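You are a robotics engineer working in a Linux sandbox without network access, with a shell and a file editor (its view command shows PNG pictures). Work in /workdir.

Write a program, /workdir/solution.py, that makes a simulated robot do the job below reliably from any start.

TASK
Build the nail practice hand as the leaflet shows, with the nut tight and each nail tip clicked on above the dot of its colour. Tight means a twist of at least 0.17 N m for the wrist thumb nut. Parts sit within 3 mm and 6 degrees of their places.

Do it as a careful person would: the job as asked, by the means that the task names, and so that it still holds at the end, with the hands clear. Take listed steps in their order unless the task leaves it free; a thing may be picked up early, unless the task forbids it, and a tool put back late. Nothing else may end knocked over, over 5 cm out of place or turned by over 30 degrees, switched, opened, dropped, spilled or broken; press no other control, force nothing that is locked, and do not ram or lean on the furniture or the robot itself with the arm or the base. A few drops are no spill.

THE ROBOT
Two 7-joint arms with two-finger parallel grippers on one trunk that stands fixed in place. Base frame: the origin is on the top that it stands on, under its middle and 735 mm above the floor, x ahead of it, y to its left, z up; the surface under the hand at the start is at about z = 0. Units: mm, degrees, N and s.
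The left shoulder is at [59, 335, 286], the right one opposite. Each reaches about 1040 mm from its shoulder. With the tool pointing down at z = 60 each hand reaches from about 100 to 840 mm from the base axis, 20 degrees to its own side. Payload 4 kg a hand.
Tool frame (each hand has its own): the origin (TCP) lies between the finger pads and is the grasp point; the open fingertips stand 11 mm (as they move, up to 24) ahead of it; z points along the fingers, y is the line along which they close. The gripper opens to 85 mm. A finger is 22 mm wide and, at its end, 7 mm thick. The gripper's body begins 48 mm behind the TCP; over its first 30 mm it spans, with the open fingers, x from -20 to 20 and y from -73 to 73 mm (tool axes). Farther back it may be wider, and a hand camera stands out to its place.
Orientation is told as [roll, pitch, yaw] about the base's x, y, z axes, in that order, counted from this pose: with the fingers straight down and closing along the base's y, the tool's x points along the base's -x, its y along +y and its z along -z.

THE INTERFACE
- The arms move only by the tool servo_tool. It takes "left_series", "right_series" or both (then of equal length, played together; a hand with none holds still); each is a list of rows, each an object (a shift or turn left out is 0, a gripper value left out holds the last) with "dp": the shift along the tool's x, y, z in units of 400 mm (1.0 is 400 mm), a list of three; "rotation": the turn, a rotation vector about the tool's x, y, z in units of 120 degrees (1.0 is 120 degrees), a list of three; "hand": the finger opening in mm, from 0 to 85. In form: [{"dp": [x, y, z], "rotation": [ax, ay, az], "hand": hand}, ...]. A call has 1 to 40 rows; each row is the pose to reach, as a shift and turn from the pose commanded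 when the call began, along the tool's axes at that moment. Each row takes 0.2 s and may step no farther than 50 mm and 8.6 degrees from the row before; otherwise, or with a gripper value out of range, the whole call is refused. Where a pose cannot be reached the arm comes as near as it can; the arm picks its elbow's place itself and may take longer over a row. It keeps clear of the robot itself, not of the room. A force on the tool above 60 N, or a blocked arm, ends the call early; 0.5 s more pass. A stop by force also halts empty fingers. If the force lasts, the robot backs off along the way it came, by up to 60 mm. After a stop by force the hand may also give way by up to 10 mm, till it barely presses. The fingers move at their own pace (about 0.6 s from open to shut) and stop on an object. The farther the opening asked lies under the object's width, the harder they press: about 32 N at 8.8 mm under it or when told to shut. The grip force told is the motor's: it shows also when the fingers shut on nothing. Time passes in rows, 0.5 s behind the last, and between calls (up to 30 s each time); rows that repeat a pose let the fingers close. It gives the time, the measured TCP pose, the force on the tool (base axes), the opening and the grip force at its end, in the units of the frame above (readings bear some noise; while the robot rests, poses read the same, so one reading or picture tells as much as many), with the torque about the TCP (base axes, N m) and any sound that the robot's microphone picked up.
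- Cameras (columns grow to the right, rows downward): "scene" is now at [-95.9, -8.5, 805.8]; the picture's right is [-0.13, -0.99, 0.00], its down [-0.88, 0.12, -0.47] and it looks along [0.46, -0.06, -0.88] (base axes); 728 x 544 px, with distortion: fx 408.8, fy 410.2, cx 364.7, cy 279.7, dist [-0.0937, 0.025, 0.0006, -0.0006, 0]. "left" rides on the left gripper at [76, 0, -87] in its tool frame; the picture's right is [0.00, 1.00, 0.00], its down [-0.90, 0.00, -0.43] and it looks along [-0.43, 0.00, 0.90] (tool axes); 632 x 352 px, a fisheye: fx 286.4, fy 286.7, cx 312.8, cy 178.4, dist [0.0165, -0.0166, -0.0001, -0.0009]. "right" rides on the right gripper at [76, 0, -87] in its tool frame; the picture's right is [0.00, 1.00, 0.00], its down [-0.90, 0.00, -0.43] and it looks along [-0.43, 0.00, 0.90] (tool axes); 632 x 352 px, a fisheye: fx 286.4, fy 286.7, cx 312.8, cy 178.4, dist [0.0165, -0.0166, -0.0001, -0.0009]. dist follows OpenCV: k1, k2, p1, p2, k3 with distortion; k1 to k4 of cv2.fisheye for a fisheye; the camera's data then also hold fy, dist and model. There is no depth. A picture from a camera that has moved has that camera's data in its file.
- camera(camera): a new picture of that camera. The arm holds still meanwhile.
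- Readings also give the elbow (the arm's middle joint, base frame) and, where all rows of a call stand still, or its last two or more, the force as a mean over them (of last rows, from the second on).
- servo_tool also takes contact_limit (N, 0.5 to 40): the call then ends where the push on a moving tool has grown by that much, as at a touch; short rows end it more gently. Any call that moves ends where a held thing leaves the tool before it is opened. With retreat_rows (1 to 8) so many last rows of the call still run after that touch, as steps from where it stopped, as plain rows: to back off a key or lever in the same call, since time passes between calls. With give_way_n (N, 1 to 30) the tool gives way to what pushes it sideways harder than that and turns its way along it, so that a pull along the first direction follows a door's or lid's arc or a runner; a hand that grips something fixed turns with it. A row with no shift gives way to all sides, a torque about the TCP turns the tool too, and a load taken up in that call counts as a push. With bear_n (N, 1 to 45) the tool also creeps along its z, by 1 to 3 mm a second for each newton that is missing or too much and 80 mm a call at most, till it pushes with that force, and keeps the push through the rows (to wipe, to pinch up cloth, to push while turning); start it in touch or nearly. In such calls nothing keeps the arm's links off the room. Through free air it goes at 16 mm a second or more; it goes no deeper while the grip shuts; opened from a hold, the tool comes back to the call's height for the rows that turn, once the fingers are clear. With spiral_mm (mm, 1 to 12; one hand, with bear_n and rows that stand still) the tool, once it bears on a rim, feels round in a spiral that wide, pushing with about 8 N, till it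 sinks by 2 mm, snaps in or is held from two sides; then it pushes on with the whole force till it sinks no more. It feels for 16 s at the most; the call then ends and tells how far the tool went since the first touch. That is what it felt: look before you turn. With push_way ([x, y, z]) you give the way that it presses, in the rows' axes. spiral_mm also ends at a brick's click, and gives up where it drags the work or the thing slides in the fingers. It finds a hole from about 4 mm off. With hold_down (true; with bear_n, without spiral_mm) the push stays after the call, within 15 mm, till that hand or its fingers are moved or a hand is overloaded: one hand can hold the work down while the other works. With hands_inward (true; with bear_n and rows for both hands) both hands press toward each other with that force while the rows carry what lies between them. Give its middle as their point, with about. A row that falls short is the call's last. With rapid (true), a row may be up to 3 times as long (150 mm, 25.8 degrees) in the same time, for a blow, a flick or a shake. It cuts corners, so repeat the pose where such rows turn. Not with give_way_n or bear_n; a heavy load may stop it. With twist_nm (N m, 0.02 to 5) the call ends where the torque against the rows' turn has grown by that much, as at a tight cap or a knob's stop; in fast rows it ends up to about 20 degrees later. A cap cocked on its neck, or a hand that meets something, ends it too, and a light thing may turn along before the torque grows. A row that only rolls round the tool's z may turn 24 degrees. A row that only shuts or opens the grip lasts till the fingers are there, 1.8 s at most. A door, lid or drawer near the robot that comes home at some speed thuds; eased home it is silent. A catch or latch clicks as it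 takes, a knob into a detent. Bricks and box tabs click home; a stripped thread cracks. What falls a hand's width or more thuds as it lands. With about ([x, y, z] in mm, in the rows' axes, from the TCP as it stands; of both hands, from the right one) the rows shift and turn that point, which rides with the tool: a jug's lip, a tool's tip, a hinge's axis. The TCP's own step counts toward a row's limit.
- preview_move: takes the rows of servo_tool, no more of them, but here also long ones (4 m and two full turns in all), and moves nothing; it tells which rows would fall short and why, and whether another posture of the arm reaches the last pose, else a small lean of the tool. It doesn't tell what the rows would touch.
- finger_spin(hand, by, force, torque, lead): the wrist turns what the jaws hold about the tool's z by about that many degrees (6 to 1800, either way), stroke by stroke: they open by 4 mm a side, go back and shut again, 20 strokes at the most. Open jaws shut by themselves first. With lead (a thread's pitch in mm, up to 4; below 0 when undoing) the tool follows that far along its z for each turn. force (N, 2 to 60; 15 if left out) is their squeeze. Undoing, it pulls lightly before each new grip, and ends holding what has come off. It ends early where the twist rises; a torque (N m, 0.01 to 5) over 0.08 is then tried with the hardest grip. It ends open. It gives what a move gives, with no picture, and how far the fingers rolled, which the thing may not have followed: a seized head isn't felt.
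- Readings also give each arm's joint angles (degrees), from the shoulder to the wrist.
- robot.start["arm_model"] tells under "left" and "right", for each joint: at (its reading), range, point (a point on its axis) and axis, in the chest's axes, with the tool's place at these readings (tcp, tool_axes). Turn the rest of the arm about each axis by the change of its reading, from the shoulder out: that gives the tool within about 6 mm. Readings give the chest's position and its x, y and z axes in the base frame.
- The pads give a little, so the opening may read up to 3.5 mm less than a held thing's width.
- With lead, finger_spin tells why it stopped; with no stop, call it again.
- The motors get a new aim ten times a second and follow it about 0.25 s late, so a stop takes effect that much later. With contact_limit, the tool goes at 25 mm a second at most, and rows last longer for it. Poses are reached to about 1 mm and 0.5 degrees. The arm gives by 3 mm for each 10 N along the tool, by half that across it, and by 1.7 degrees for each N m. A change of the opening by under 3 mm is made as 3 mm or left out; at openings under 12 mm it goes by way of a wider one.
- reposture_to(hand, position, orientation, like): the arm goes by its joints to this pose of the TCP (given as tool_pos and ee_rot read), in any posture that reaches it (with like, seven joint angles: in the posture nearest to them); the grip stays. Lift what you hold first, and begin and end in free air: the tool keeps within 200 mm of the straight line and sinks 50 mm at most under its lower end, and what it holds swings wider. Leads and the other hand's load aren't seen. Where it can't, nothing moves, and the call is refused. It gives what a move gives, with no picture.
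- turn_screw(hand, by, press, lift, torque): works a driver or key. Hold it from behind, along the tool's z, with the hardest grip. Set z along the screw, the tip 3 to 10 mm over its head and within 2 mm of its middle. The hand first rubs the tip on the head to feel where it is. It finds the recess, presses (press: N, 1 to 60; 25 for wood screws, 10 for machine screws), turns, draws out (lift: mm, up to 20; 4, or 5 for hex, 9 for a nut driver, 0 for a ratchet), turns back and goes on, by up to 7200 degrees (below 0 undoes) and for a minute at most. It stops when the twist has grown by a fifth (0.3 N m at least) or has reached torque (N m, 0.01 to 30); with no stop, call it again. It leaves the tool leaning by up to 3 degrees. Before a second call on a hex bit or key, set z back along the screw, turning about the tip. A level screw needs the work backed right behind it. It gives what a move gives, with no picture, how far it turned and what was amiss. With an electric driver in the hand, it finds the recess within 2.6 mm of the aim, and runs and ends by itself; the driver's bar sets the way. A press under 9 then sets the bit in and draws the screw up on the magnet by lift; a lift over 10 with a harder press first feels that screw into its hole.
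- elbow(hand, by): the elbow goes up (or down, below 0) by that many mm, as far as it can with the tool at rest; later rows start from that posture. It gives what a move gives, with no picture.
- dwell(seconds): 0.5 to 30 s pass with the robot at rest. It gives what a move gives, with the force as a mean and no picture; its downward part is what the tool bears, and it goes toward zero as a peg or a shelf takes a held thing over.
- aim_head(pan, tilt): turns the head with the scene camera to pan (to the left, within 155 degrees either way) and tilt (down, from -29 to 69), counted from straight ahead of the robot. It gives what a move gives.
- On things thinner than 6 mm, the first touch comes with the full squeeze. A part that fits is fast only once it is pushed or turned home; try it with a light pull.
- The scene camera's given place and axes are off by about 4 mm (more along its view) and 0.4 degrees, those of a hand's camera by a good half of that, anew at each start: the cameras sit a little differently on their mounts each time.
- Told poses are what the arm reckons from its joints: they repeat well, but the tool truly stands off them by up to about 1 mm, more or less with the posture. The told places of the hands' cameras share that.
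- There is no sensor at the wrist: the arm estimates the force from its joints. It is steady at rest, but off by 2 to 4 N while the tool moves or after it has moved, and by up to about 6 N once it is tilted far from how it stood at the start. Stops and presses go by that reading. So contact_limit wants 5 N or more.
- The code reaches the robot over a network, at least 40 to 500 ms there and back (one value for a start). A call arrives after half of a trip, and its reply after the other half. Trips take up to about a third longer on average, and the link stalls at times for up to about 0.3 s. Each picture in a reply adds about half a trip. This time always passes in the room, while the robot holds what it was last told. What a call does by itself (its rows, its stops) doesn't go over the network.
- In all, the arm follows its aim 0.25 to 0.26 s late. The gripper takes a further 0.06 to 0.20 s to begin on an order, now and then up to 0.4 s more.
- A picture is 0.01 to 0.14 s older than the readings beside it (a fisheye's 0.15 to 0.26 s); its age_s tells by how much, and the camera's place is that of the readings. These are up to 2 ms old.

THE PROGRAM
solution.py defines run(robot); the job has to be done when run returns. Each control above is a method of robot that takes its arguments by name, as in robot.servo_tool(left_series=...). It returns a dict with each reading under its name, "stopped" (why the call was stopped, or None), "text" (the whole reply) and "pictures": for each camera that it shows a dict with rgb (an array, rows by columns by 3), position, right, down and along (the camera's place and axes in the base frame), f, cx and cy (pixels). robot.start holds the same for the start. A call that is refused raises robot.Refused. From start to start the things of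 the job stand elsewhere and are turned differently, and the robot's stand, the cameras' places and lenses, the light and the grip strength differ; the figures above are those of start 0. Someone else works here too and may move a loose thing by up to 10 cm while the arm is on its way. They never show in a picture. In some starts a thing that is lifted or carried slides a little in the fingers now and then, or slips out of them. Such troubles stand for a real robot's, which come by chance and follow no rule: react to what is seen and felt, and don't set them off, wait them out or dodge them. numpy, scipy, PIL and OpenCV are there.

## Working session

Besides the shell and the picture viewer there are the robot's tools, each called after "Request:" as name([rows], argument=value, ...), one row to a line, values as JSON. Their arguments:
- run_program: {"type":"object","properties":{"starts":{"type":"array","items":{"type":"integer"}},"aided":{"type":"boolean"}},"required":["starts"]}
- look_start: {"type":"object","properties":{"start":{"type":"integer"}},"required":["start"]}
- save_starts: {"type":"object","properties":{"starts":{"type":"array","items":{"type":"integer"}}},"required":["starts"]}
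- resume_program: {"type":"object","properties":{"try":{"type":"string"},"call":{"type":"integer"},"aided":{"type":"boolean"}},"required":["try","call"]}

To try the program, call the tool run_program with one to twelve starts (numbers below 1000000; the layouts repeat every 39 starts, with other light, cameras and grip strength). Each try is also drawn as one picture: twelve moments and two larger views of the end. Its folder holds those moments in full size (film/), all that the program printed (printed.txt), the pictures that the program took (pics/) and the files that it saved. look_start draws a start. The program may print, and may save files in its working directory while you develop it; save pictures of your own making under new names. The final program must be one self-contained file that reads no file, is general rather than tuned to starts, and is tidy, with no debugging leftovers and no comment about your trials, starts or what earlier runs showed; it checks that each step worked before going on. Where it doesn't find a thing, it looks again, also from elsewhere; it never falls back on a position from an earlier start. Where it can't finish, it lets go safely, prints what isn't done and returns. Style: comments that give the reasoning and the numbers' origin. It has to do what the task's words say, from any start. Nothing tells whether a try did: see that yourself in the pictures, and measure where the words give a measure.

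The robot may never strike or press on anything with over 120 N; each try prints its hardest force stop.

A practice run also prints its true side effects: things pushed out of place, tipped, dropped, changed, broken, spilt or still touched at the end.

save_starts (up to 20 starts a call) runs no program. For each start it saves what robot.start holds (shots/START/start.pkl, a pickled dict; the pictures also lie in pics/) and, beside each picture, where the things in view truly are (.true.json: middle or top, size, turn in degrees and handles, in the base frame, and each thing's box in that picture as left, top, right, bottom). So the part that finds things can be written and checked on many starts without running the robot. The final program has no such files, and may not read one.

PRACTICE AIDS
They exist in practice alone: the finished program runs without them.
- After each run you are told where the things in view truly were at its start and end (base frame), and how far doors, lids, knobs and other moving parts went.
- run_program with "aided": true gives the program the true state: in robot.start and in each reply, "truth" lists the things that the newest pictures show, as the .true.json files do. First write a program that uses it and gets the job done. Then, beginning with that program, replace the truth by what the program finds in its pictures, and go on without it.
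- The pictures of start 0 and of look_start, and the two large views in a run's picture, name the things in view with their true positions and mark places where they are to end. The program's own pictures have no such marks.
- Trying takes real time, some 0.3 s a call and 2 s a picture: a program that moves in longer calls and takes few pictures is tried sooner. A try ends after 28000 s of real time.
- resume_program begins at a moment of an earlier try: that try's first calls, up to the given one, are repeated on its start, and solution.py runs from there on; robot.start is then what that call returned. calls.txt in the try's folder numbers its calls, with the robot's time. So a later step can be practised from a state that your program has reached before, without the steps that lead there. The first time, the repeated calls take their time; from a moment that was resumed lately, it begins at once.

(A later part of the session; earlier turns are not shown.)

Request:
run_program(starts=[78,80,83,85], aided=true)

```text
start 78: the program ran to its end; ended at 1306 s after 587 calls; force stops 0; side effects: none; picture: runs/056_start78/film.png
truly, at the start (base frame, mm): practice hand rest middle [547.0, 73.0, 31.0], turned -86.0 degrees; palm piece middle [790.0, -15.0, 16.0], turned 170.0 degrees; practice thumb middle [301.0, 24.0, 12.0], turned 91.0 degrees; practice finger middle [373.0, -42.0, 12.0], turned 169.0 degrees; practice long finger middle [265.0, -68.0, 12.0], turned -180.0 degrees; practice finger middle [190.0, -102.0, 12.0], turned 92.0 degrees; practice little finger middle [314.0, -54.0, 12.0], turned 180.0 degrees; hand back piece middle [924.0, -52.0, 10.0], turned 19.0 degrees; red nail tip middle [378.0, 30.0, 8.0], turned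 172.0 degrees; white nail tip middle [376.0, 116.0, 4.0], turned -143.0 degrees; pink nail tip middle [164.0, 57.0, 8.0], turned 152.0 degrees; purple nail tip middle [104.0, 101.0, 4.0], turned -108.0 degrees; teal nail tip middle [91.0, 27.0, 4.0], turned -79.0 degrees; wrist thumb nut middle [798.0, 84.0, 11.0], turned -77.0 degrees; practice hand leaflet middle [499.0, -314.0, 133.0], turned 178.0 degrees; finger parts tray middle [265.0, -35.0, 5.0], turned -180.0 degrees
truly, at the end (base frame, mm): practice hand rest middle [547.0, 72.0, 31.0], turned -86.0 degrees; palm piece middle [593.0, 87.0, 26.0], turned -86.0 degrees; practice thumb middle [583.0, 25.0, 34.0], turned -31.0 degrees; practice finger middle [511.0, 103.0, 34.0], turned -96.0 degrees; practice long finger middle [503.0, 71.0, 34.0], turned -80.0 degrees; practice finger middle [518.0, 42.0, 34.0], turned -66.0 degrees; practice little finger middle [526.0, 134.0, 34.0], turned -113.0 degrees; hand back piece middle [592.0, 87.0, 44.0], turned -87.0 degrees; red nail tip middle [569.0, 2.0, 41.0], turned -30.0 degrees; white nail tip middle [485.0, 27.0, 41.0], turned -64.0 degrees; pink nail tip middle [460.0, 64.0, 41.0], turned -81.0 degrees; purple nail tip middle [475.0, 107.0, 41.0], turned -96.0 degrees; teal nail tip middle [499.0, 145.0, 41.0], turned -112.0 degrees; wrist thumb nut middle [626.0, 94.0, 57.0], turned -163.0 degrees; day cream jar middle [370.0, -590.0, 217.0], turned -180.0 degrees; payment card middle [490.0, -550.0, 185.0], turned 90.0 degrees
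truly, parts that move: card reader enter key slides from 0 (shut) to 2 (open) mm: -0 at the start, -0 to -0 on the way, -0 at the end; card reader five key slides from 0 (shut) to 2 (open) mm: -0 at the start, -0 to -0 on the way, -0 at the end
                                                                                                                                                                                                                                                                                                                                                                                                                                                                                                                                                                                                                                                                                                                                                                                                                                                                                                                                                                                                                                                                                                                                                                                                                                                                                                                                                                                                                                                                                                                                                                                                                                                                                                                                                                                                                                                                                                                                                                                                                                                                                                                                                                                                                                          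                                                                                                                                                                                                                                                         .
The hand is built, its nut tight and all tips clicked on.
calls 588 real 1786 cpu 107 t 1305.5

start 80: the program ran to its end; ended at 2639 s after 1300 calls; force stops 0; side effects: none; picture: runs/056_start80/film.png
truly, at the start (base frame, mm): practice hand rest middle [541.0, 28.0, 31.0], turned -1.0 degrees; palm piece middle [768.0, -67.0, 16.0], turned -180.0 degrees; practice thumb middle [228.0, -76.0, 12.0], turned -164.0 degrees; practice finger middle [358.0, -88.0, 12.0], turned -9.0 degrees; practice long finger middle [270.0, -65.0, 12.0], turned -180.0 degrees; practice finger middle [172.0, -58.0, 12.0], turned -180.0 degrees; practice little finger middle [337.0, 22.0, 12.0], turned -169.0 degrees; hand back piece middle [898.0, -66.0, 10.0], turned -180.0 degrees; red nail tip middle [383.0, 119.0, 4.0], turned 94.0 degrees; white nail tip middle [94.0, 84.0, 4.0], turned 58.0 degrees; pink nail tip middle [276.0, 34.0, 8.0], turned -119.0 degrees; purple nail tip middle [142.0, 172.0, 4.0], turned -33.0 degrees; teal nail tip middle [177.0, 28.0, 8.0], turned -145.0 degrees; wrist thumb nut middle [758.0, 105.0, 7.0], turned -101.0 degrees; practice hand leaflet middle [491.0, -303.0, 133.0], turned 178.0 degrees; card reader enter key middle [564.0, -536.0, 210.0], slid to -0.0 (shut 0.0, open 2.0)
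truly, at the end (base frame, mm): practice hand rest middle [542.0, 29.0, 31.0], turned -1.0 degrees; palm piece middle [531.0, 75.0, 26.0], turned -1.0 degrees; practice thumb middle [592.0, 59.0, 34.0], turned 54.0 degrees; practice finger middle [508.0, -5.0, 34.0], turned -10.0 degrees; practice long finger middle [540.0, -16.0, 34.0], turned 5.0 degrees; practice finger middle [570.0, -3.0, 34.0], turned 20.0 degrees; practice little finger middle [479.0, 11.0, 34.0], turned -27.0 degrees; hand back piece middle [531.0, 75.0, 44.0], turned -1.0 degrees; red nail tip middle [614.0, 43.0, 41.0], turned 54.0 degrees; white nail tip middle [583.0, -37.0, 41.0], turned 22.0 degrees; pink nail tip middle [544.0, -59.0, 41.0], turned 5.0 degrees; purple nail tip middle [144.0, 201.0, 4.0], turned 70.0 degrees; teal nail tip middle [177.0, 28.0, 8.0], turned -145.0 degrees; wrist thumb nut middle [527.0, 109.0, 57.0], turned -96.0 degrees; day cream jar middle [370.0, -590.0, 217.0], turned -180.0 degrees; payment card middle [490.0, -550.0, 185.0], turned 90.0 degrees
truly, parts that move: card reader enter key slides from 0 (shut) to 2 (open) mm: -0 at the start, -0 to -0 on the way, -0 at the end; card reader cancel key slides from 0 (shut) to 2 (open) mm: -0 at the start, -0 to -0 on the way, -0 at the end
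                                                                                                                                                                                                                                                                                                                                                                                                                                                                                                                                                                                                                                                                                                                                                                                                                                                                                                                                                                                                                                                                                                                                                                                                                                                                                                                                                                                                                                                                                                                                                                                                                                                                                                                                                                                                                                                                                                                                                                                                                                                                                                                                                                                                                                                                                                                                                                                                                                                                    .
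the pink tip has slipped out of the jaws. | the purple tip has slipped out of the jaws.
calls 1301 real 2930 cpu 434 t 2639.2

start 83: the program ran to its end; ended at 1569 s after 757 calls; force stops 0; side effects: none; picture: runs/056_start83/film.png
truly, at the start (base frame, mm): practice hand rest middle [292.0, 207.0, 31.0], turned -84.0 degrees; palm piece middle [422.0, 454.0, 16.0], turned -86.0 degrees; practice thumb middle [394.0, -144.0, 12.0], turned -89.0 degrees; practice finger middle [393.0, 21.0, 12.0], turned 93.0 degrees; practice long finger middle [409.0, -95.0, 12.0], turned -89.0 degrees; practice finger middle [403.0, -193.0, 12.0], turned -89.0 degrees; practice little finger middle [395.0, -46.0, 12.0], turned -89.0 degrees; hand back piece middle [367.0, 599.0, 10.0], turned 75.0 degrees; red nail tip middle [175.0, -241.0, 4.0], turned 41.0 degrees; white nail tip middle [273.0, -186.0, 8.0], turned 13.0 degrees; pink nail tip middle [312.0, -7.0, 8.0], turned -144.0 degrees; purple nail tip middle [306.0, -96.0, 8.0], turned -89.0 degrees; teal nail tip middle [315.0, -164.0, 8.0], turned 172.0 degrees; wrist thumb nut middle [247.0, 557.0, 7.0], turned 157.0 degrees; practice hand leaflet middle [647.0, 175.0, 133.0], turned -91.0 degrees; finger parts tray middle [376.0, -95.0, 5.0], turned -89.0 degrees
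truly, at the end (base frame, mm): practice hand rest middle [291.0, 207.0, 31.0], turned -84.0 degrees; palm piece middle [337.0, 222.0, 26.0], turned -85.0 degrees; practice thumb middle [328.0, 161.0, 34.0], turned -28.0 degrees; practice finger middle [263.0, 176.0, 34.0], turned -63.0 degrees; practice long finger middle [247.0, 204.0, 34.0], turned -78.0 degrees; practice finger middle [254.0, 237.0, 34.0], turned -93.0 degrees; practice little finger middle [268.0, 267.0, 34.0], turned -110.0 degrees; hand back piece middle [337.0, 222.0, 44.0], turned -83.0 degrees; red nail tip middle [315.0, 136.0, 41.0], turned -28.0 degrees; white nail tip middle [230.0, 160.0, 41.0], turned -64.0 degrees; pink nail tip middle [205.0, 195.0, 41.0], turned -78.0 degrees; purple nail tip middle [218.0, 239.0, 41.0], turned -94.0 degrees; teal nail tip middle [240.0, 277.0, 41.0], turned -110.0 degrees; wrist thumb nut middle [369.0, 231.0, 57.0], turned 71.0 degrees; palm parts tray middle [386.0, 518.0, 5.0], turned -86.0 degrees
                                                                                                                                                                                                                                                                                                                                                                                                                                                                                                                                                                                                                                                                                                                                                                                                                                                                                                                                                                                                                                                                                                                                                                                                                                                                                                                                                                                                               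                                                                                                                                                                                                                                                                                                                                                                                                                                                                                                                                                                                                                                                                                                                                                                                                                                                                                              .
the palm has slipped out of the jaws. | the pink tip has slipped out of the jaws. | the left arm finds no way to [ -1. 175.  67.]. | the left arm finds no way to [  1. 178.  67.]. | The hand is built, its nut tight and all tips clicked on.
calls 758 real 1975 cpu 245 t 1569.4

start 85: the program ran to its end; ended at 1276 s after 579 calls; force stops 0; side effects: none; picture: runs/056_start85/film.png
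truly, at the start (base frame, mm): practice hand rest middle [303.0, 214.0, 31.0], turned -91.0 degrees; palm piece middle [365.0, 436.0, 16.0], turned -100.0 degrees; practice thumb middle [402.0, -134.0, 12.0], turned -90.0 degrees; practice finger middle [411.0, 13.0, 12.0], turned -90.0 degrees; practice long finger middle [473.0, -95.0, 12.0], turned -4.0 degrees; practice finger middle [411.0, -183.0, 12.0], turned -90.0 degrees; practice little finger middle [426.0, -64.0, 12.0], turned 174.0 degrees; hand back piece middle [388.0, 564.0, 10.0], turned -100.0 degrees; red nail tip middle [303.0, -258.0, 4.0], turned 177.0 degrees; white nail tip middle [208.0, 37.0, 4.0], turned -106.0 degrees; pink nail tip middle [315.0, 13.0, 8.0], turned -90.0 degrees; purple nail tip middle [321.0, -149.0, 8.0], turned -54.0 degrees; teal nail tip middle [255.0, -222.0, 4.0], turned -100.0 degrees; wrist thumb nut middle [273.0, 559.0, 11.0], turned -126.0 degrees; finger parts tray middle [385.0, -85.0, 5.0], turned -90.0 degrees; practice hand leaflet middle [645.0, 123.0, 133.0], turned -91.0 degrees
truly, at the end (base frame, mm): practice hand rest middle [303.0, 213.0, 31.0], turned -91.0 degrees; palm piece middle [350.0, 224.0, 26.0], turned -92.0 degrees; practice thumb middle [333.0, 164.0, 34.0], turned -36.0 degrees; practice finger middle [271.0, 186.0, 34.0], turned -69.0 degrees; practice long finger middle [258.0, 217.0, 34.0], turned -85.0 degrees; practice finger middle [269.0, 248.0, 34.0], turned -100.0 degrees; practice little finger middle [286.0, 277.0, 34.0], turned -117.0 degrees; hand back piece middle [350.0, 224.0, 44.0], turned -92.0 degrees; red nail tip middle [317.0, 142.0, 41.0], turned -35.0 degrees; white nail tip middle [237.0, 173.0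, 41.0], turned -70.0 degrees; pink nail tip middle [215.0, 213.0, 41.0], turned -86.0 degrees; purple nail tip middle [233.0, 255.0, 41.0], turned -99.0 degrees; teal nail tip middle [260.0, 291.0, 41.0], turned -117.0 degrees; wrist thumb nut middle [383.0, 227.0, 57.0], turned 138.0 degrees; palm parts tray middle [346.0, 508.0, 5.0], turned -100.0 degrees
truly, parts that move: card reader enter key slides from 0 (shut) to 2 (open) mm: -0 at the start, -0 to -0 on the way, -0 at the end
                                                                                                                                                                                                                                                                                                                                                                                                                                                                                                                                                                                                                                                                                                                                                                                                                                                                                                                                                                                                                                                                                                                                                                                                                                                                                                                                                                                                                                                                                                                                                                                                                                                                                                                                                                                                                                                                                                                                                                               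                                                                                                                                                                                                                                                                                                                                                                                                                                                                                                                    .
The hand is built, its nut tight and all tips clicked on.
calls 580 real 1670 cpu 168 t 1276.2
```

```bash
cd /workdir/dev; export OMP_NUM_THREADS=1 OPENBLAS_NUM_THREADS=1; python3 verdict.py '056*'; python3 entry.py '056*' | tail -9 | cut -c1-200; cd ..; grep -h -E '^  (gauge|touch)' runs/056_start78/printed.txt runs/056_start85/printed.txt| cut -c1-120; awk '/== pink tip/,0' runs/056_start80/printed.txt | grep -E '^(--|==|Try|Plan|Go|Stop|NO|  \[)' | cut -c1-170 | head -70
```

```text
056_start78 13 {}
056_start80 11 {}
056_start83 13 {}
056_start85 13 {}
056_start85 427 3 ring [0. 0.] ten [0. 0.] mis [-1.1  3.9] 0 z 2.5 tip [0.8 0.6] dF [-0.1  0.4  6.6] dT [ 0.5  0.1 -3.5] 6.0
056_start85 493 5 ring [0. 0.] ten [0. 0.] mis [-0.3  4.6] 0 z 3.5 tip [0.1 1. ] dF [ 0.8 -0.1  3.9] dT [-0.4  0.1 -4.1] 6.0
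0 0.6 0 0 unsunk 0
0.6 1.1 0 0 unsunk 0
1.1 1.6 0 0 unsunk 0
1.6 2.1 1 0 unsunk 0
2.1 3 0 0 unsunk 1
3 9 0 0 unsunk 16
[0.5 1.6] [0. 0.]
  gauge [ 0.2 -0.4  1.8  0.2 -0.1  0.2] [ 0.1 -0.1 -0. ] 0.93
  touch [ 0.4  0.1 -1.2  0.2 -0.   0.3] [-2.6  2.4  1.9] 1
  gauge [ 0.3 -1.   2.4 -0.1  0.1  0.1] [-0.1 -0.2  0. ] 0.65
  touch [ 0.1 -0.4 -1.   0.   0.   0.1] [-1.2  1.2  4.8] 1
  gauge [ 0.3  0.1  2.6 -0.4 -0.2  0.1] [-0.3  0.5  0. ] 0.93
  touch [-0.2  0.8 -1.2  0.1 -0.1  0.2] [1.3 0.3 0.4] 1
  gauge [-1.5 -0.7  2.3  0.2  0.4 -0.3] [-0.  -0.6 -0. ] 0.95
  touch [ 1.1 -0.6  1.3  0.1 -0.3 -0.2] [-0.2 -1.1  7.4] 0
  touch [ 0.7 -0.6  1.   0.1 -0.2 -0.2] [-2.6  3.2  8.2] 0
  touch [ 1.8 -0.3  1.   0.1 -0.4 -0.1] [ 0.9 -1.7  9.2] 0
  touch [ 1.4 -0.3  0.7  0.1 -0.1 -0.1] [1.9 0.4 9.1] 0
  gauge [ 0.5 -0.1  2.8 -0.  -0.   0.2] [-0.  -0.7  0. ] 0.88
  touch [-0.1 -0.4 -0.1  0.  -0.1  0.1] [-3.   1.7  5.2] 0
  gauge [ 0.2  0.2  2.5 -0.1  0.2  0.1] [ 0.  -0.4  0. ] 0.96
  touch [ 0.3 -0.2 -1.   0.1 -0.3 -0. ] [0.7 2.2 3.8] 1
  gauge [-0.1 -0.   2.6  0.1  0.3 -0.2] [-0.2 -0.7  0. ] 0.74
  touch [ 0.2 -0.2 -0.9  0.  -0.1  0.1] [-0.2 -0.4  0.9] 1
  gauge [-0.1  0.3  1.8 -0.   0.  -0.2] [ 0.  -0.2  0. ] 0.89
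  touch [-0.5 -0.4 -1.4 -0.   0.1 -0.2] [0.1 0.3 2.6] 1
  gauge [ 0.7  0.3  3.2 -0.3  0.1 -0.3] [-0.1 -1.   0. ] 0.90
  touch [ 0.2 -0.2 -1.  -0.1 -0.1  0.1] [-0.1 -1.6  3.4] 1
  gauge [ 0.8  0.   2.8  0.1  0.2 -0.2] [-0.2 -0.9 -0. ] 0.90
  touch [ 0.3 -0.2 -0.8 -0.  -0.   0.3] [ 3.4 -0.1  0.9] 1
== pink tip 562
-- mount pink tip [('left', [-29.0, 0.0])] None 562
  [580] servo_tool stopped in row 13 (left hand): the held thing left the tool; the commanded pose is now the measured one
Trying again: the pink tip has slipped out of the jaws.
-- mount pink tip [('left', [-82.0, 0.0])] None 605
  [632] servo_tool heard: snap
== purple tip 636
-- mount purple tip [('right', [-124.0, 0.0])] None 636
  [656] servo_tool stopped in row 7 (right hand): the held thing left the tool; the commanded pose is now the measured one
Trying again: the purple tip has slipped out of the jaws.
-- turn purple tip [('right', [159.0, 65.0])] None 681
Planning anew: the purple tip is not where it was.
-- turn purple tip [('right', [160.0, 65.0])] None 701
Planning anew: the purple tip is not where it was.
-- turn purple tip [('right', [160.0, 65.0])] None 728
Planning anew: the purple tip is not where it was.
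-- turn purple tip [('right', [160.0, 65.0])] None 764
Planning anew: the purple tip is not where it was.
-- turn purple tip [('right', [160.0, 65.0])] None 791
Planning anew: the purple tip is not where it was.
-- turn purple tip [('left', [160.0, 65.0])] None 819
Planning anew: the purple tip is not where it was.
-- turn purple tip [('left', [159.0, 65.0])] None 851
Planning anew: the purple tip is not where it was.
-- turn purple tip [('left', [159.0, 65.0])] None 916
Planning anew: the purple tip is not where it was.
-- turn purple tip [('left', [159.0, 65.0])] None 981
Planning anew: the purple tip is not where it was.
-- turn purple tip [('left', [159.0, 65.0])] None 1047
Planning anew: the purple tip is not where it was.
-- turn purple tip [('left', [159.0, 65.0])] None 1109
Planning anew: the purple tip is not where it was.
-- turn purple tip [('left', [159.0, 65.0])] None 1153
Planning anew: the purple tip is not where it was.
-- turn purple tip [('left', [159.0, 65.0])] None 1218
Planning anew: the purple tip is not where it was.
-- turn purple tip [('left', [159.0, 65.0])] None 1243
Planning anew: the purple tip is not where it was.
```

```bash
cd /workdir; awk '/Trying again: the purple tip has slipped/,0' runs/056_start80/printed.txt | head -42 | cut -c1-200; cat src/55_look.py
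```

```text
Trying again: the purple tip has slipped out of the jaws.
survey 0.89 {'rest': ('[535.8  35.4  -0.8] yaw -1.1 tilt 0.0', np.float64(0.72)), 'green tray': ('[822.2 -26.4  -0.1] yaw 0.0 tilt 0.0', np.float64(0.88)), 'grey tray': ('[263.9 -25.8  -0.2] yaw 0.2 t
  rest [540.9  28.   -0.2] yaw -1.3 tilt 0.0 0.96 0.57 T[542, 29] z0 yaw -1 tilt 0
  rest [541.4  27.9  -0.3] yaw -1.3 tilt 0.0 0.92 0.56 T[542, 29] z0 yaw -1 tilt 0
  sits purple tip [ 2.1  3.2  0.2 -0.   0.   1.2] 0.42 1.00 T[144, 201] z0 yaw 70 tilt 180 wanted [500.4 -41.7  36.2] yaw -10.4 tilt 0.0 False
search purple tip 250 [180. 180.   0.] 706
  stock [('purple tip', [144.0, 200.0], 0.97), ('teal tip', [175.0, 27.0], 0.94)] dropped []
  examined purple tip [144.  200.3   4.5] yaw -110.3 tilt 0.0 0.97 1.00 0.73 level 0.92 0.51 T[144, 201] z0 yaw 70 tilt 180
-- turn purple tip [('right', [159.0, 65.0])] None 681
  stock [] dropped []
  ways -0.212 -0.321
  located purple tip [142.7 201.6   0. ] yaw -112.5 tilt 0.0 0.14 1.00 0.35 T[144, 201] z0 yaw 70 tilt 180
Planning anew: the purple tip is not where it was.
search purple tip 250 [150. 180.   0.] 709
  stock [('purple tip', [144.0, 201.0], 0.97)] dropped []
  examined purple tip [143.9 201.2   4.8] yaw -109.7 tilt 0.0 0.98 1.00 0.76 level 0.93 0.53 T[144, 201] z0 yaw 70 tilt 180
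-- turn purple tip [('right', [160.0, 65.0])] None 701
  stock [] dropped []
  ways -0.259 -0.321
  located purple tip [142.6 201.7   0. ] yaw -111.3 tilt 0.0 0.15 1.00 0.41 T[144, 201] z0 yaw 70 tilt 180
Planning anew: the purple tip is not where it was.
search purple tip 250 [150. 180.   0.] 709
  stock [] dropped []
  fallen? purple tip [144.  200.9   5.9] yaw -110.1 tilt 0.0 1.00
search purple tip 250 [ 60. 210.   0.] 619
  stock [] dropped []
  fallen? purple tip [145.8 200.8  -1.9] yaw -111.2 tilt 0.0 0.99
search purple tip 250 [270. 210.   0.] 607
  stock [('teal tip', [175.0, 27.0], 0.96)] dropped []
  fallen? purple tip [139.4 200.9  -3. ] yaw -112.6 tilt 0.0 0.98
  fallen? purple tip [157.6 201.7  26.6] yaw 70.5 tilt 0.0 0.58
  examined purple tip [144.3 200.8   4.7] yaw 69.6 tilt 0.0 0.91 1.00 0.51 level 0.84 0.35 T[144, 201] z0 yaw 70 tilt 180
  examined purple tip [144.3 200.9   4.1] yaw 70.3 tilt 0.0 0.89 1.00 0.40 level 0.81 0.30 T[144, 201] z0 yaw 70 tilt 180
-- turn purple tip [('right', [160.0, 65.0])] None 728
  stock [] dropped []
  ways -0.324 -0.193
  located purple tip [142.7 201.1   0. ] yaw -105.5 tilt 0.0 0.18 1.00 0.37 T[144, 201] z0 yaw 70 tilt 180
Planning anew: the purple tip is not where it was.
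search purple tip 250 [150. 180.   0.] 709
  stock [] dropped []
  fallen? purple tip [143.8 200.8   5.6] yaw -109.9 tilt 0.0 1.00
search purple tip 250 [ 60. 210.   0.] 618


# --------------------------------------------------------------------------
# Looking round: the head's camera finds the large things, the hands' cameras the parts
# --------------------------------------------------------------------------
HEAD_AIMS = [(25, 58), (-25, 58), (0, 45), (0, 66)]  # pan and tilt, where the first picture doesn't do


def scene_pictures(cell):
    yield Picture(cell.robot.camera(camera="scene")["pictures"]["scene"])
    if cell.rest is None:  # the arms hid other things when they stood at their start
        yield Picture(cell.robot.start["pictures"]["scene"])
    for pan, tilt in HEAD_AIMS:
        cell.call("aim_head", pan=pan, tilt=tilt)
        yield Picture(cell.robot.camera(camera="scene")["pictures"]["scene"])


def survey(cell):
    """Find leaflet, rest and trays, with the arms standing aside."""
    for arm in cell.arms:
        arm.park()
    built = [Solid(seat.pose.out(solid.points), solid.tint, solid.weight)
             for seat in cell.built if seat.kind not in TIPS for solid in SHAPES[seat.kind]]
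    leaflet, best = (0.0, None), {}
    for picture in scene_pictures(cell):
        leaflet = max(leaflet, find_leaflet(picture), key=lambda found: found[0])
        picture = picture.behind([(leaflet[1], SHAPES["leaflet"])] if leaflet[0] > 0.8 else [])
        rest = best_of([find_rest(picture, SHAPES["rest"] + built), *best.get("rest", [])])
        best = {kind: [best_of([found, *best.get(kind, [])])]
                for kind, found in {"rest": rest, **find_trays(picture, rest.pose)}.items()}
        print("survey", round(leaflet[0], 2), {k: (show(v[0].pose), round(v[0].match, 2)) for k, v in best.items()})  # DEV
        # Wrong finds score under 0.7 for the leaflet and about 0.5 for the others.
        if leaflet[0] > 0.8 and rest.match > 0.7 and all(found.match > 0.58 for found, in best.values()):
            break
    if leaflet[0] < 0.6 or rest.match < 0.55 or min(found.match for found, in best.values()) < 0.45:
        raise Trouble("the leaflet, the rest or a tray is not to be seen")
    cell.leaflet, rough = leaflet[1], {kind: levelled(found.pose, 0) for kind, (found,) in best.items()}
    rest = rough.pop("rest")
    # This camera is good to 20 mm only, so what the hands' cameras have measured stands unless it has moved.
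    if cell.rest is None or differ(cell.rest, rest, 22, 5):
        cell.rest = rest
    known = {tray.kind: tray for tray in cell.trays if not differ(tray.pose, rough[tray.kind], 30, 180)}
    cell.trays = [known.get(kind, Part(kind, pose, score=0.0)) for kind, pose in rough.items()]
    cell.mark_bounds()


def calibrate(cell, arm):
    """Find how a hand camera sits: the rest has to come out at one place from all round. Gives the pictures."""
    outward, views = bearing(cell.rest.p - shoulder_of(arm.side)), []
    for turn in (-110, -40, 40, 110):
        headings = outward + turn + np.array([0, -15, 15])
        tool = cell.viewpoint(arm, cell.rest.out((0, -25, REST_TOP)), 215, headings)[1]
        if tool and cell.reach(arm, tool, WIDE_OPEN):
            views.append(cell.check_rest([cell.photo(arm)]))
    sets = [found.edges[0] for found in views if not differ(found.pose, cell.rest, 12, 2)]
    if len(views) < 2:  # out of this arm's reach, which then has little use for its camera
        return []
    if len(sets) < 2:
        raise Trouble("the rest has been moved")
    # The plate's edge is blurred by its shadow, so the dots count more.
    weights = np.concatenate([edges.weights * np.where(edges.pieces == 0, 0.3, 1) for edges in sets])

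    def rest_at(x):
        return cell.rest.nudged(np.r_[x[6:8], 0, 0, 0, x[8]])

    def misses(x):  # the mounts are off by about 2 mm and 0.2 degrees, and each posture by 0.4 mm
        found = []
        for edges, shift in zip(sets, x[9:].reshape(-1, 3)):
            edges.picture.remount(x[:6])
            found.append(edges.misses(rest_at(x).shifted(shift)))
        return np.r_[np.concatenate(found) * np.sqrt(weights) / 0.5, x[:3] / 2, x[3:6] / 0.2, x[9:] / 0.4]

    x = least_squares(misses, np.zeros(9 + 3 * len(sets)), loss="soft_l1", x_scale=0.1).x
    arm.mount, cell.rest = x[:6], rest_at(x)
    print("mount", arm.side, len(sets), x[:9].round(2))  # DEV
    return [edges.picture for edges in sets]


def read_dots(cell, pictures):
    """The kind of tip for each digit. Each colour is there once, which settles red against pink."""
    gaps = []
    for *_, dot in DIGITS:
        points = cell.rest.out(circle(*dot, REST_TOP, 1.8, 8))
        colours = [picture.colours(picture.pixels(points)[None])[0] for picture in pictures
                   if picture.behind([(cell.rest, SHAPES["rest"])]).shows(points, margin=0.5).all()]
        if not colours:
            raise Trouble("a dot on the rest is not to be seen")
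        gaps.append(colour_gaps(np.median(np.vstack(colours), 0)))
    print("dots", [{k: round(float(v), 1) for k, v in g.items() if v < 2} for g in gaps])  # DEV
    return min(itertools.permutations(TIPS), key=lambda kinds: sum(gap[kind] ** 2 for gap, kind in zip(gaps, kinds)))


def take_stock(cell, picture, but=None):
    """Bring the trays and the list of loose parts up to date with a hand camera's picture."""
    for tray in cell.trays:  # its score is how much of its outline the best view so far has matched
        if in_good_view(picture, tray.pose.out(footprint(tray.kind))).mean() > max(tray.score, 0.3):
            found = fit_near([picture], SHAPES[tray.kind], tray.pose)
            print("  tray", tray.kind, show(found.pose), f"{found.match:.2f} {found.seen:.2f}", tru("palm parts tray" if tray.kind[:4] == "gree" else "finger parts tray", tray.pose.p))  # DEV
            if found.match > 0.55 and found.match * found.seen > tray.score:
                tray.pose, tray.score = levelled(found.pose, 0), found.match * found.seen
    picture = picture.behind([(cell.rest, SHAPES["rest"][1:])]
                             + [(cell.rest * seat.pose, SHAPES[seat.kind]) for seat in cell.built])
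    seen = [part for part in find_parts(picture, cell.ground, cell.wanted())
            if cell.beyond_bounds(part.pose.p) < 0 and not cell.is_mirage(part)]
    others = [part for part in cell.loose if part is not but]
    # A part is gone where the picture would surely show it; where it is seen anew, the new sighting counts.
    unseen = [part for part in others
              if part.askew or not in_good_view(picture, part.pose.out(footprint(part.kind)), 300).all()
              or fit([picture], SHAPES[part.kind], part.pose, level_spread(2, 1, 3)).match > least_match(part.kind, 0) - 0.1]
    cell.last_seen.update({part.kind: part.pose.p for part in others})
    cell.loose = apart([but] * (but is not None) + sorted(seen + unseen, key=lambda part: -part.score - 0.1 * (part in seen)))
    cell.mark_bounds()
    print("  stock", [(part.kind, part.pose.p[:2].round().tolist(), round(float(part.score), 2)) for part in seen], "dropped", [part.kind for part in others if not any(q.kind == part.kind for q in cell.loose)])  # DEV


def glance(cell, point, distance):
    """Take stock round a point. Gives the picture, or None if no arm gets a view."""
    picture = cell.look_at(point, distance)
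    if picture:
        take_stock(cell, picture)
    return picture


def how_it_lies(pictures, part, kinds):
    """(kind, fit) of a part that may have fallen. A finger may turn out to be another of these kinds."""
    def best(guesses):
        fits = [(kind, fit_askew(pictures, kind, guess, range(-27, 28, 9))) for kind, guess in guesses]
        return max(fits, key=lambda pair: merit(pair[1]) - (pair[1].seen < 0.7))

    if part.kind not in FINGER_SIZES:  # rolling shifts a tip's middle by half its thickness
        sides = [rolled(part.pose * flat(4 * side, 0, 0), 90 * side) for side in (1, -1) if part.kind in TIPS]
        return best((part.kind, pose) for pose in (part.pose, *sides))
    pose = best((part.kind, rolled(pose, roll)) for pose in (part.pose, part.pose * HALF_TURN)
                for roll in (0, 90, 180, 270))[1].pose
    return best((kind, pose * flat(*end * (ring_of(part.kind) - ring_of(kind))))
                for kind in FINGER_SIZES if kind in kinds for end in (1, -1)[:1 + (kind != part.kind)])


def examine(cell, part, pictures=()):
    """Find out from two sides how a part lies that may have fallen. Gives whether it is what it was taken for."""
    places = [part.pose.p + side * 35 * toward(part.pose.yaw) for side in (1, -1)]
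    pictures = [*pictures, *filter(None, (cell.look_at(place, 190) for place in places))]
    if not pictures:
        return True
    kind, found = how_it_lies(pictures, part, cell.wanted())
    ground = cell.ground(found.pose.p)
    level = fit_lying(pictures, kind, levelled(found.pose, ground))
    print("  examined", kind, show(found.pose), f"{found.match:.2f} {found.seen:.2f} {merit(found):.2f} level {level.match:.2f} {merit(level):.2f}", tru(kind, found.pose.p))  # DEV
    if found.match < LEAST_ASKEW or found.seen < 0.7:
        cell.forget(part, mirage=True)
        return False
    expected, part.kind, part.score = part.kind, kind, found.match
    # Two views tell a tilt to 2 degrees and a height to 2 mm; a tip on its dome looks 4 mm higher than it lies.
    off_ground = found.pose.tilt > 3.5 or found.pose.p[2] - ground > (7 if kind in TIPS else 3)
    if off_ground and merit(found) > merit(level) + 0.03:
        part.lie_askew(found.pose)
    else:
        part.pose, part.askew, part.roll = levelled(level.pose, ground), False, 0.0
        part.on_dome |= shows_socket(pictures, kind, part.pose)
    return kind == expected


def look_for_fallen(cell, picture, kind):
    for part in find_fallen(picture, kind, cell.things())[:2]:
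        print("  fallen?", kind, show(part.pose), f"{part.score:.2f}")  # DEV
        if cell.is_open(part.pose.p[None], 30)[0] and not cell.is_mirage(part):  # the leaflet's foot is a pale bar, too
            part.lie_askew(part.pose)
            cell.loose.append(part)
            found = examine(cell, part, [picture])
            cell.loose = apart(cell.loose)  # from close by it may have turned out to be a known one
            if found:
                return


def search(cell, kinds, distances):
    """Look over the table until parts of all these kinds are known, from each distance in turn.

    It begins round where a part was seen last, or else round the tray that it belongs in.
    """
    def missing():
        return next(iter(Counter(kinds) - Counter(part.kind for part in cell.loose)), None)

    grid = np.array([(x, y, 0.0) for x in range(0, 1100, 30) for y in range(-600, 800, 30)])
    unseen = dict.fromkeys(distances, grid[cell.is_open(grid, 10)])
    for within, distance in itertools.product((150, np.inf), distances):
        while kind := missing():
            points = unseen[distance]
            away = np.linalg.norm(points - cell.last_seen.get(kind, cell.trays[kind not in (*LARGE, "nut")].pose.p) * (1, 1, 0), axis=1)
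            if not (away < within).any():
                break
            odds, spans = (away < within) / (1 + (away / 120) ** 4), cdist(points, points)
            best = np.argmax(np.maximum(1 - spans / (0.5 * distance), 0) @ odds)
            print("search", kind, distance, points[best], len(points))  # DEV
            picture = glance(cell, points[best] + cell.ground(points[best]) * UP, distance)
            done = spans[best] < 0.2 * distance  # this much has had the best view that there is
            if picture:  # farther out a point counts as seen with room for a part round it
                room = circle(0, 0, 0, 15 + np.ptp(points_of(kind)[:, 1]) / 4, 4)
                done |= np.all([in_good_view(picture, points + shift, 1.35 * distance) for shift in room], 0)
                if kind in cell.astray and missing() == kind:
                    look_for_fallen(cell, picture, kind)
            unseen[distance] = points[~done]
```

```bash
cd /workdir; cat src/30_find.py
```

```text
# --------------------------------------------------------------------------
# Finding things in a picture without knowing where they are
# --------------------------------------------------------------------------
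WORK_AREA = np.array([450.0, 100.0, 0.0]), 1400.0  # middle and side of a square that holds all the arms reach
LEAST_ASKEW = 0.55  # match of a part that has fallen onto something: on the hand, skin against skin shows few edges
VIEW_RANGE = 400.0  # from here a hand camera shows a nail tip 10 pixels wide


def balanced(view):
    """The view's colours with the light's cast taken out: the table top is grey."""
    rgb = view.rgb[view.shown]
    level = rgb.mean(1, keepdims=True)
    grey = (np.ptp(rgb, axis=1) < 0.16 * level[:, 0]) & (level[:, 0] > 90) & (level[:, 0] < 248)
    return view.rgb / (np.median(rgb[grey] / level[grey], 0) if grey.sum() > 200 else 1.0)


def hue_and_chroma(rgb):
    red, green, blue = np.moveaxis(np.asarray(rgb, float), -1, 0)
    a, b = red - (green + blue) / 2, 0.866 * (green - blue)
    return np.degrees(np.arctan2(b, a)) % 360, np.hypot(a, b)


def find_slabs(view, size, inside, count):
    """Poses of rectangles that have an edge along their sides and `inside` true within; likeliest first."""
    shade = view.blurred(np.log(view.rgb + 20), 1.5)
    middle, scores = (np.array(view.shown.shape) - 1) / 2, []
    width, length = np.round(np.array(size) / view.step).astype(int)
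    for yaw in range(0, 180, 4):
        spin = cv2.getRotationMatrix2D(tuple(middle), yaw, 1.0)
        turned, filled, shown = (cv2.warpAffine(np.float32(image), spin, view.shown.shape, borderMode=border)
                                 for image, border in ((shade, cv2.BORDER_REPLICATE), (inside, 0), (view.shown, 0)))
        sides = []
        for axis, span, window in ((1, width, (3, int(0.85 * length))), (0, length, (int(0.85 * width), 3))):
            # A tenth in brightness from cell to cell is a full edge; what is hidden counts as a third of one.
            edge = np.minimum(np.abs(np.gradient(turned, axis=axis)).max(2) / 0.1, 1)
            edge = cv2.blur(ndimage.maximum_filter1d(edge, 3, axis) * shown + 0.3 * (1 - shown), window)
            sides += [np.roll(edge, span // 2, axis), np.roll(edge, -(span // 2), axis)]
        box = int(0.9 * width), int(0.9 * length)
        score = np.prod(sides, 0) ** 0.25 * cv2.blur(filled * shown, box) / np.maximum(cv2.blur(shown, box), 0.6)
        scores.append(cv2.warpAffine(score, spin, view.shown.shape, flags=cv2.WARP_INVERSE_MAP + cv2.INTER_LINEAR))
    scores = np.nan_to_num(scores)
    peaks = np.argwhere((scores == ndimage.maximum_filter(scores, (9, 11, 11), mode="wrap")) & (scores > 0.2))
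    return [flat(*view.place((column, row))[:2], 0, 4.0 * turn)
            for turn, row, column in peaks[np.argsort(-scores[tuple(peaks.T)])[:count]]]


def level_spread(shift, height=0.5, turn=5.0):
    """For `fit`: a thing that lies level."""
    return [shift, shift, height, 0.05, 0.05, turn]


def worth(found):
    """High for a fit that matches well and is well in sight."""
    return found.match * found.seen ** 0.3


def best_of(fits, enough=np.inf):
    """The fit that is worth most; the first that is worth `enough` ends the search."""
    best = Fit(flat(0, 0, 0))
    for found in fits:
        best = max(found, best, key=worth)
        if worth(best) > enough:
            break
    return best


def fit_near(pictures, solids, guess):
    """Fit a slab whose place is known to 20 mm only, as from the scene camera."""
    rough = best_of(fit(pictures, solids, guess.shifted((x, y, 0)), level_spread(8, turn=2), reach=8)
                    for x in (0, -12, 12) for y in (0, -12, 12))
    return fit(pictures, solids, levelled(rough.pose, 0), level_spread(4, 1.0, 2), reach=4)


def find_rest(picture, solids):
    """The rest is the dark slab; its dots, and what is built on it, tell which way round it lies."""
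    view = TopView(picture, WORK_AREA[0] + 10 * UP, WORK_AREA[1], 3.0)
    level, rgb = view.rgb.mean(2), balanced(view)
    dark = (level < 0.8 * np.percentile(level[view.shown], 75)) & (hue_and_chroma(rgb)[1] < 30)
    inside = dark + 0.8 * is_skin(rgb)
    inside *= np.minimum(1.5 - view.blurred(inside, 150), 1)  # floors and walls can be so, too, but go on all round
    rough = []
    for slab in find_slabs(view, REST_SIZE, inside, 20):
        rough += [fit([picture], solids, way, level_spread(6), reach=9) for way in (slab, slab * HALF_TURN)]
        if worth(best_of(rough)) > 0.72:
            return best_of(rough)
    # Where glare hides one of the slab's edges, the guess is too far off for a single fit.
    rough = rough[:2] + sorted(rough[2:], key=worth, reverse=True)[:4]
    return best_of(itertools.chain(rough, (fit_near([picture], solids, levelled(found.pose, 0)) for found in rough)), 0.72)


def find_trays(picture, rest):
    """Fits of the green and the grey tray, for their floors and rims matter to the jaws."""
    view = TopView(picture, WORK_AREA[0] + 6 * UP, WORK_AREA[1], 3.0)
    level, (hue, chroma) = view.rgb.mean(2), hue_and_chroma(balanced(view))
    free = outside(rest, REST_SIZE, view.place(np.indices(hue.shape).T)) > 0
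    insides = {"green tray": (chroma > 12) & (hue > 70) & (hue < 160),
               "grey tray": (chroma < 12) & (level > 60) & (level < 200) & free}
    return {kind: best_of((fit([picture], SHAPES[kind], slab, level_spread(5), reach=8)
                           for slab in find_slabs(view, TRAY_SIZE, inside, 12)), enough=0.8)
            for kind, inside in insides.items()}


def find_leaflet(picture):
    """(likeness, pose): the print is laid over the picture for every place and turn."""
    shades = np.array([[int(digit) for digit in row] for row in LEAFLET_PRINT.split()], float)
    shades = (shades - shades.mean()) / shades.std()
    heights = 240.0 - 20.0 * np.arange(len(shades))
    views = [TopView(picture, WORK_AREA[0] + z * UP, WORK_AREA[1] + 400, 5.0) for z in heights]
    layers = [view.blurred(view.rgb.mean(2), 7.0) for view in views]
    best = (0.0, None)
    margin, count = 56, len(layers[0])  # the print reaches 280 mm from its middle at the most
    for yaw in range(0, 360, 4):
        product = total = squares = 0.0
        for row, layer, z in zip(shades, layers, heights):
            for shade, x in zip(row, range(-200, 201, 20)):
                a, b, _ = np.round(turn_z(yaw) @ (x, LEAFLET_FOOT + LEAFLET_SLOPE * z, 0) / 5.0).astype(int) + margin
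                patch = layer[b:b + count - 2 * margin:2, a:a + count - 2 * margin:2]
                product, total, squares = product + shade * patch, total + patch, squares + patch ** 2
        likeness = product / shades.size / np.sqrt(squares / shades.size - (total / shades.size) ** 2 + 50)
        row, column = np.unravel_index(likeness.argmax(), likeness.shape)
        if likeness[row, column] > best[0]:
            best = likeness[row, column], flat(*views[0].place(2 * np.array([column, row]) + margin)[:2], 0, yaw)
    return best


def is_skin(rgb):
    hue, chroma = hue_and_chroma(rgb)
    return (chroma > 20) & (hue > 8) & (hue < 66)


def colour_gaps(rgb):
    """How unlike each nail colour it is; under 1 is within what that colour can look like."""
    hue, chroma = hue_and_chroma(rgb)
    gaps = {f"{name} tip": max(abs(wrap(hue - middle)) / spread, 20 / (chroma + 1))
            for name, (middle, spread) in HUES.items()}
    cream = np.linalg.norm(chroma * toward(hue) - 12 * toward(35))
    return {**gaps, "white tip": max(cream / 24, 170 / (max(rgb) + 1))}


def tip_colour(picture, pose):
    """The more colourful half of a tip's top, which leaves out the glints; grey ground tells the light's cast."""
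    ring = circle(0, 0, 1, 1, 16)
    top = picture.colours(picture.pixels(pose.out([ring * (6 * r, 10.5 * r, 6.5) for r in (0.25, 0.5, 0.7, 0.85)])))
    ground = np.median(picture.colours(picture.pixels(pose.out([ring * (15, 20, 0)])))[0], 0) + 1
    chroma = hue_and_chroma(top)[1]
    cast = ground / ground.mean() if np.ptp(ground) < 0.17 * ground.mean() else 1.0
    return top[chroma >= np.median(chroma)].mean(0) / cast ** 0.5  # only by half, as an overexposed top has lost it


def shows_socket(pictures, kind, pose):
    """Whether a tip lies on its dome: then in some views a patch of the socket's size is darker than its rim all round."""
    rim = np.array([(a * x, b * y, 0) for x, y in ((1, 0), (1, 0.6), (0.5, 1)) for a in (1, -1) for b in (1, -1)])
    spots = np.array([[(x, y, 8.0)] for x in np.arange(-1.5, 1.6, 0.5) for y in np.arange(-7, 7.1, 0.5)])

    def darkness(picture):
        inner, outer = (picture.colours(picture.pixels(pose.out(spots + rim * size))).mean(-1) + 1
                        for size in ((1.9, 3.2, 0), (3.7, 5.2, 0)))
        return (inner / outer).max(1).min()

    # A white socket is the faintest, at about 0.92; the glints on a coloured dome can feign 0.95.
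    return kind in TIPS and any(darkness(picture) < (0.96 if kind == "white tip" else 0.91) for picture in pictures)


def spots_of(view, image, inner, outer, clear, yaws=(0,), among=True):
    """(cell, turn) of the best spots where the image is higher on the ring `inner` than on `outer`, all round.

    Steps beyond `clear` count little more, so a faint thing scores and a strong edge on one side doesn't.
    """
    margin, count = 50, len(image)
    image = np.pad(image, margin, "edge")

    def shifted(ring, yaw):
        shifts = np.int32(np.round(ring @ turn_z(yaw).T / view.step)) + margin
        return [image[y:y + count, x:x + count] for x, y, _ in shifts]

    def score_at(yaw):
        steps = (a - b for a, b in zip(shifted(inner, yaw), shifted(outer, yaw)))
        return sum(step / (np.abs(step) + clear) for step in steps) / len(inner)

    scores = np.array([view.blurred(score_at(yaw), 1.2) for yaw in yaws])
    score = scores.max(0) * (view.shown & among)
    cells = np.argwhere((score > 0.38) & (score == ndimage.maximum_filter(score, int(20 / view.step))))
    return [(cell, yaws[scores[:, cell[0], cell[1]].argmax()]) for cell in cells[np.argsort(-score[tuple(cells.T)])[:16]]]


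def guess_by_holes(picture, view, at_height):
    """Palm, back and fingers: their holes are dark spots on skin, and show even where parts touch."""
    smooth, ring = view.blurred(view.rgb, 1.0), circle(0, 0, 0, 1, 12)
    holes = [cell for cell, _ in spots_of(view, -smooth[..., 0], 0.8 * ring, 6.0 * ring, 30,
                                          among=is_skin(view.blurred(view.rgb, 2.5)))]
    span = np.r_[PIN_HOLES[1] - PIN_HOLES[0], 0]
    # Counted from its ring, the first four of these lines lie within any finger, and the last two beside it.
    strips = np.array([np.linspace((x, -14, z), (x, -54, z), 16) for x, z in
                       ((-5, 2), (5, 2), (-4, 10), (4, 10), (-17, 6), (17, 6))])
    for hole in holes:
        guesses = []
        for mate, (kind, top) in itertools.product(holes, (("palm", BLOCK_TOP), ("back", BACK_TOP))):
            first, second = at_height(hole, top), at_height(mate, top)
            if abs(np.linalg.norm(second - first) - np.linalg.norm(span)) < 4:
                guesses.append((kind, flat(*first, bearing(second - first) - bearing(span)) * flat(*-PIN_HOLES[0], 0)))
        poses = [flat(*at_height(hole, RING_TOP), yaw) for yaw in range(0, 360, 3)]
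        skin = picture.colours(picture.pixels(np.array([pose.out(strips.reshape(-1, 3)) for pose in poses]))) @ SKIN
        skin = np.percentile(skin.reshape(len(poses), *strips.shape[:2]), 25, axis=2)
        along = poses[np.argmax(skin[:, :4].min(1) - 0.3 * skin[:, 4:].mean(1))]
        yield guesses + [(kind, along * flat(*-ring_of(kind))) for kind in FINGER_SIZES]


def guess_by_contrast(picture, view, at_height, kinds):
    """Nail tips are more colourful, brighter or less like skin than what lies round them, and the nut is darker."""
    smooth, ring, yaws = view.blurred(view.rgb, 1.2), circle(0, 0, 0, 1, 12), range(0, 180, 20)
    inner, outer, (hue, chroma) = ring * (4, 8.5, 0), ring * (10.5, 15.5, 0), hue_and_chroma(smooth)
    unlike_skin = np.where(chroma > 20, np.minimum(np.abs(wrap(hue - 30)), 60), 60)
    on_skin = view.blurred(is_skin(smooth), 12) > 0.35
    for image, clear, among in ((chroma, 20, True), (smooth @ (0.6, 0.4, 0), 4, True), (unlike_skin, 12, on_skin)):
        for cell, yaw in spots_of(view, np.float32(image), inner, outer, clear, yaws, among):
            pose = flat(*at_height(cell, 6.0), yaw)
            gaps = colour_gaps(tip_colour(picture, pose))
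            for kind in [kind for kind in sorted(gaps, key=gaps.get) if kind in kinds and gaps[kind] < 1.15][:1]:
                yield [(kind, pose), (kind, pose * HALF_TURN)]
    for cell, _ in spots_of(view, -smooth[..., 1], 8 * ring, 19 * ring, 30, among=chroma < 40):
        yield [("nut", flat(*at_height(cell, 8.0)))]


def guess_by_bars(view, at_height, kind):
    """A finger that lies on its side shows no hole, only a bar of skin."""
    end = FINGER_SIZES[kind][0] / 2
    sides = [(side, y) for side in (1, -1) for y in np.linspace(-0.7 * end, 0.7 * end, 5)]
    inner, outer = (np.array([(side * across, y, 0) for side, y in sides] + [(0, way * along, 0) for way in (1, -1)] * 2)
                    for across, along in ((2, end - 7), (14, end + 7)))
    for cell, yaw in spots_of(view, view.blurred(view.rgb @ np.float32(SKIN), 1.5), inner, outer, 10, range(0, 180, 9)):
        yield from (rolled(flat(*at_height(cell, FINGER_AXIS), yaw + turn), roll) for turn in (0, 180) for roll in (90, -90))


def merit(found):
    """Which of two fits to the same patch is the better: mirror images differ only in their scatter."""
    return found.match - found.scatter


def in_good_view(picture, points, within=VIEW_RANGE):
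    """For each point, whether a hand camera's picture shows it well enough to find a part there."""
    rays = points - picture.camera.p
    distances = np.linalg.norm(rays, axis=1)
    return (picture.shows(points, margin=3) & picture.frames(picture.pixels(points), margin=6)
            & (distances < within) & (-rays[:, 2] > 0.5 * distances))


def fit_lying(pictures, kind, guess):
    """Fit a part that lies level within some 6 mm of the guess."""
    reach = 3.5 + np.ptp(points_of(kind)[:, 1]) / 25
    rough = fit(pictures, SHAPES[kind], guess, level_spread(6, turn=12), reach=reach)
    return fit(pictures, SHAPES[kind], levelled(rough.pose, guess.p[2]), level_spread(3, 1.0), reach=3)


def fit_askew(pictures, kind, guess, rises=(0, -9, 9)):
    """Fit a part that may lean, and lie higher or lower along the line of sight. A tip is too round to show a lean."""
    lean, sight = (0.05 if kind in TIPS else 12.0), pictures[0].camera.p - guess.p
    rough = best_of(fit(pictures, SHAPES[kind], guess.shifted(rise * sight / sight[2]), [6, 6, 6, lean, lean, 12],
                        reach=3.5 + np.ptp(points_of(kind)[:, 1]) / 25) for rise in rises)
    return fit(pictures, SHAPES[kind], rough.pose, [3, 3, 3, lean / 2, lean / 2, 5], reach=3)


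def least_match(kind, distance):
    """True fits score higher. Shadow hides some of a tall part's outline; any pale patch is a little like the white tip."""
    if kind == "white tip":
        return 0.66 if distance < 210 else 0.76
    return 0.65 if kind in ("palm", "back", "nut") else 0.75


def near_view(picture):
    """A top view of what a hand camera's picture shows well."""
    eye = picture.camera.p
    view = TopView(picture, (*eye[:2], 12.0), 2 * min(VIEW_RANGE, 1.8 * eye[2]), 1.25)
    view.shown &= np.linalg.norm(view.place(np.indices(view.shown.shape).T) - eye, axis=2) < min(VIEW_RANGE, 2 * eye[2])
    return view


def under(picture, view, ground, cell, height):
    """The point under a thing that shows in this cell and stands `height` over the ground."""
    eye, place = picture.camera.p, view.place(cell[::-1])
    return eye + (place - eye) * (ground(place) + height - eye[2]) / (place[2] - eye[2]) - height * UP


def share_in_view(picture, kind, pose):
    return in_good_view(picture, pose.out(footprint(kind))).mean()


def find_parts(picture, ground, kinds):
    """The parts of these kinds that lie flat; `ground` gives the height of what a point lies over."""
    view, parts = near_view(picture), []
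    at_height = functools.partial(under, picture, view, ground)
    for guesses in itertools.chain(guess_by_holes(picture, view, at_height),
                                   guess_by_contrast(picture, view, at_height, kinds)):
        fits = [(kind, fit_lying([picture], kind, guess)) for kind, guess in guesses
                if kind in kinds and share_in_view(picture, kind, guess) > 0.5]
        for kind, best in sorted(fits, key=lambda pair: -merit(pair[1]))[:1]:
            least = least_match(kind, np.linalg.norm(best.pose.p - picture.camera.p))
            if best.match > least and share_in_view(picture, kind, best.pose) > 0.85:
                doubt = colour_gaps(tip_colour(picture, best.pose))[kind] if kind in TIPS else 0
                parts.append(Part(kind, levelled(best.pose), best.match - 0.1 * doubt))
    return apart(sorted(parts, key=lambda part: -part.score))


def toward_tenon(picture, kind, guess):
    """A finger's pose, swung about its ring to where a white spot shows: that stands out even on the palm."""
    ring, tenon = guess * flat(*ring_of(kind)), tenon_of(kind) + TENON_TOP * UP
    poses = [ring * flat(0, 0, 0, yaw) * flat(*-ring_of(kind)) for yaw in range(0, 360, 2)]
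    white = picture.colours(picture.pixels(np.array([pose.out(tenon + [(0, 0, 0), (-5.5, 0, 0), (5.5, 0, 0), (0, 10, 0)])
                                                     for pose in poses]))) @ WHITE
    return poses[np.argmax(white[:, 0] - white[:, 1:].max(1))]


def has_colour(picture, kind, pose):
    if kind in TIPS:
        return colour_gaps(tip_colour(picture, pose))[kind] < 1.15
    core = picture.colours(picture.pixels(pose.out(footprint(kind) * (0.4, 0.7, 0) + FINGER_AXIS * UP))[None])
    return (np.median(core[0] @ SKIN - 0.21 * core[0].mean(1)) > 10) == (kind != "nut")


def find_fallen(picture, kind, things):
    """Sightings of a part that may lie any way up, even on top of the hand.

    They are scored by the edges that the known `things` don't explain; the best comes first.
    """
    view, eye, parts = near_view(picture), picture.camera.p, []
    known = np.vstack([picture.pixels(pose.out(solid.rim(pose.into(eye), 1.5)[0]))
                       for pose, solids in things for solid in solids if solid.tint is not None])
    for height in (6.0, 24.0, 42.0):
        at_height = functools.partial(under, picture, view, lambda place, height=height: height)
        guesses = [guess for guesses in itertools.chain(guess_by_holes(picture, view, at_height),
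                                                        guess_by_contrast(picture, view, at_height, [kind]))
                   for its_kind, guess in guesses if its_kind == kind]
        if kind in FINGER_SIZES:
            guesses += [other for guess in guesses for other in (rolled(guess, 180), toward_tenon(picture, kind, guess))]
            guesses += guess_by_bars(view, at_height, kind)
        for guess in guesses:
            if share_in_view(picture, kind, guess) > 0.7:
                found = fit_askew([picture], kind, guess)
                if found.match > LEAST_ASKEW and found.seen > 0.7 and has_colour(picture, kind, found.pose):
                    edges = found.edges[0]
                    new = cdist(edges.found, known).min(1) * picture.scale_at(found.pose.p) > 2.5
                    parts.append(Part(kind, found.pose, found.match * np.average(new, weights=edges.weights)))
    return apart(sorted((part for part in parts if part.score > 0.25), key=lambda part: -part.score))


def covers(part, point):
    """Whether the point lies within the part's outline, seen from above."""
    return ConvexHull(part.pose.out(points_of(part.kind))[:, :2]).equations.dot((*point[:2], 1)).max() < 2


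def apart(parts):
    """Of sightings at one place, the first."""
    kept = []
    for part in parts:
        if not any(covers(other, part.pose.p) or covers(part, other.pose.p) for other in kept):
            kept.append(part)
    return kept
```

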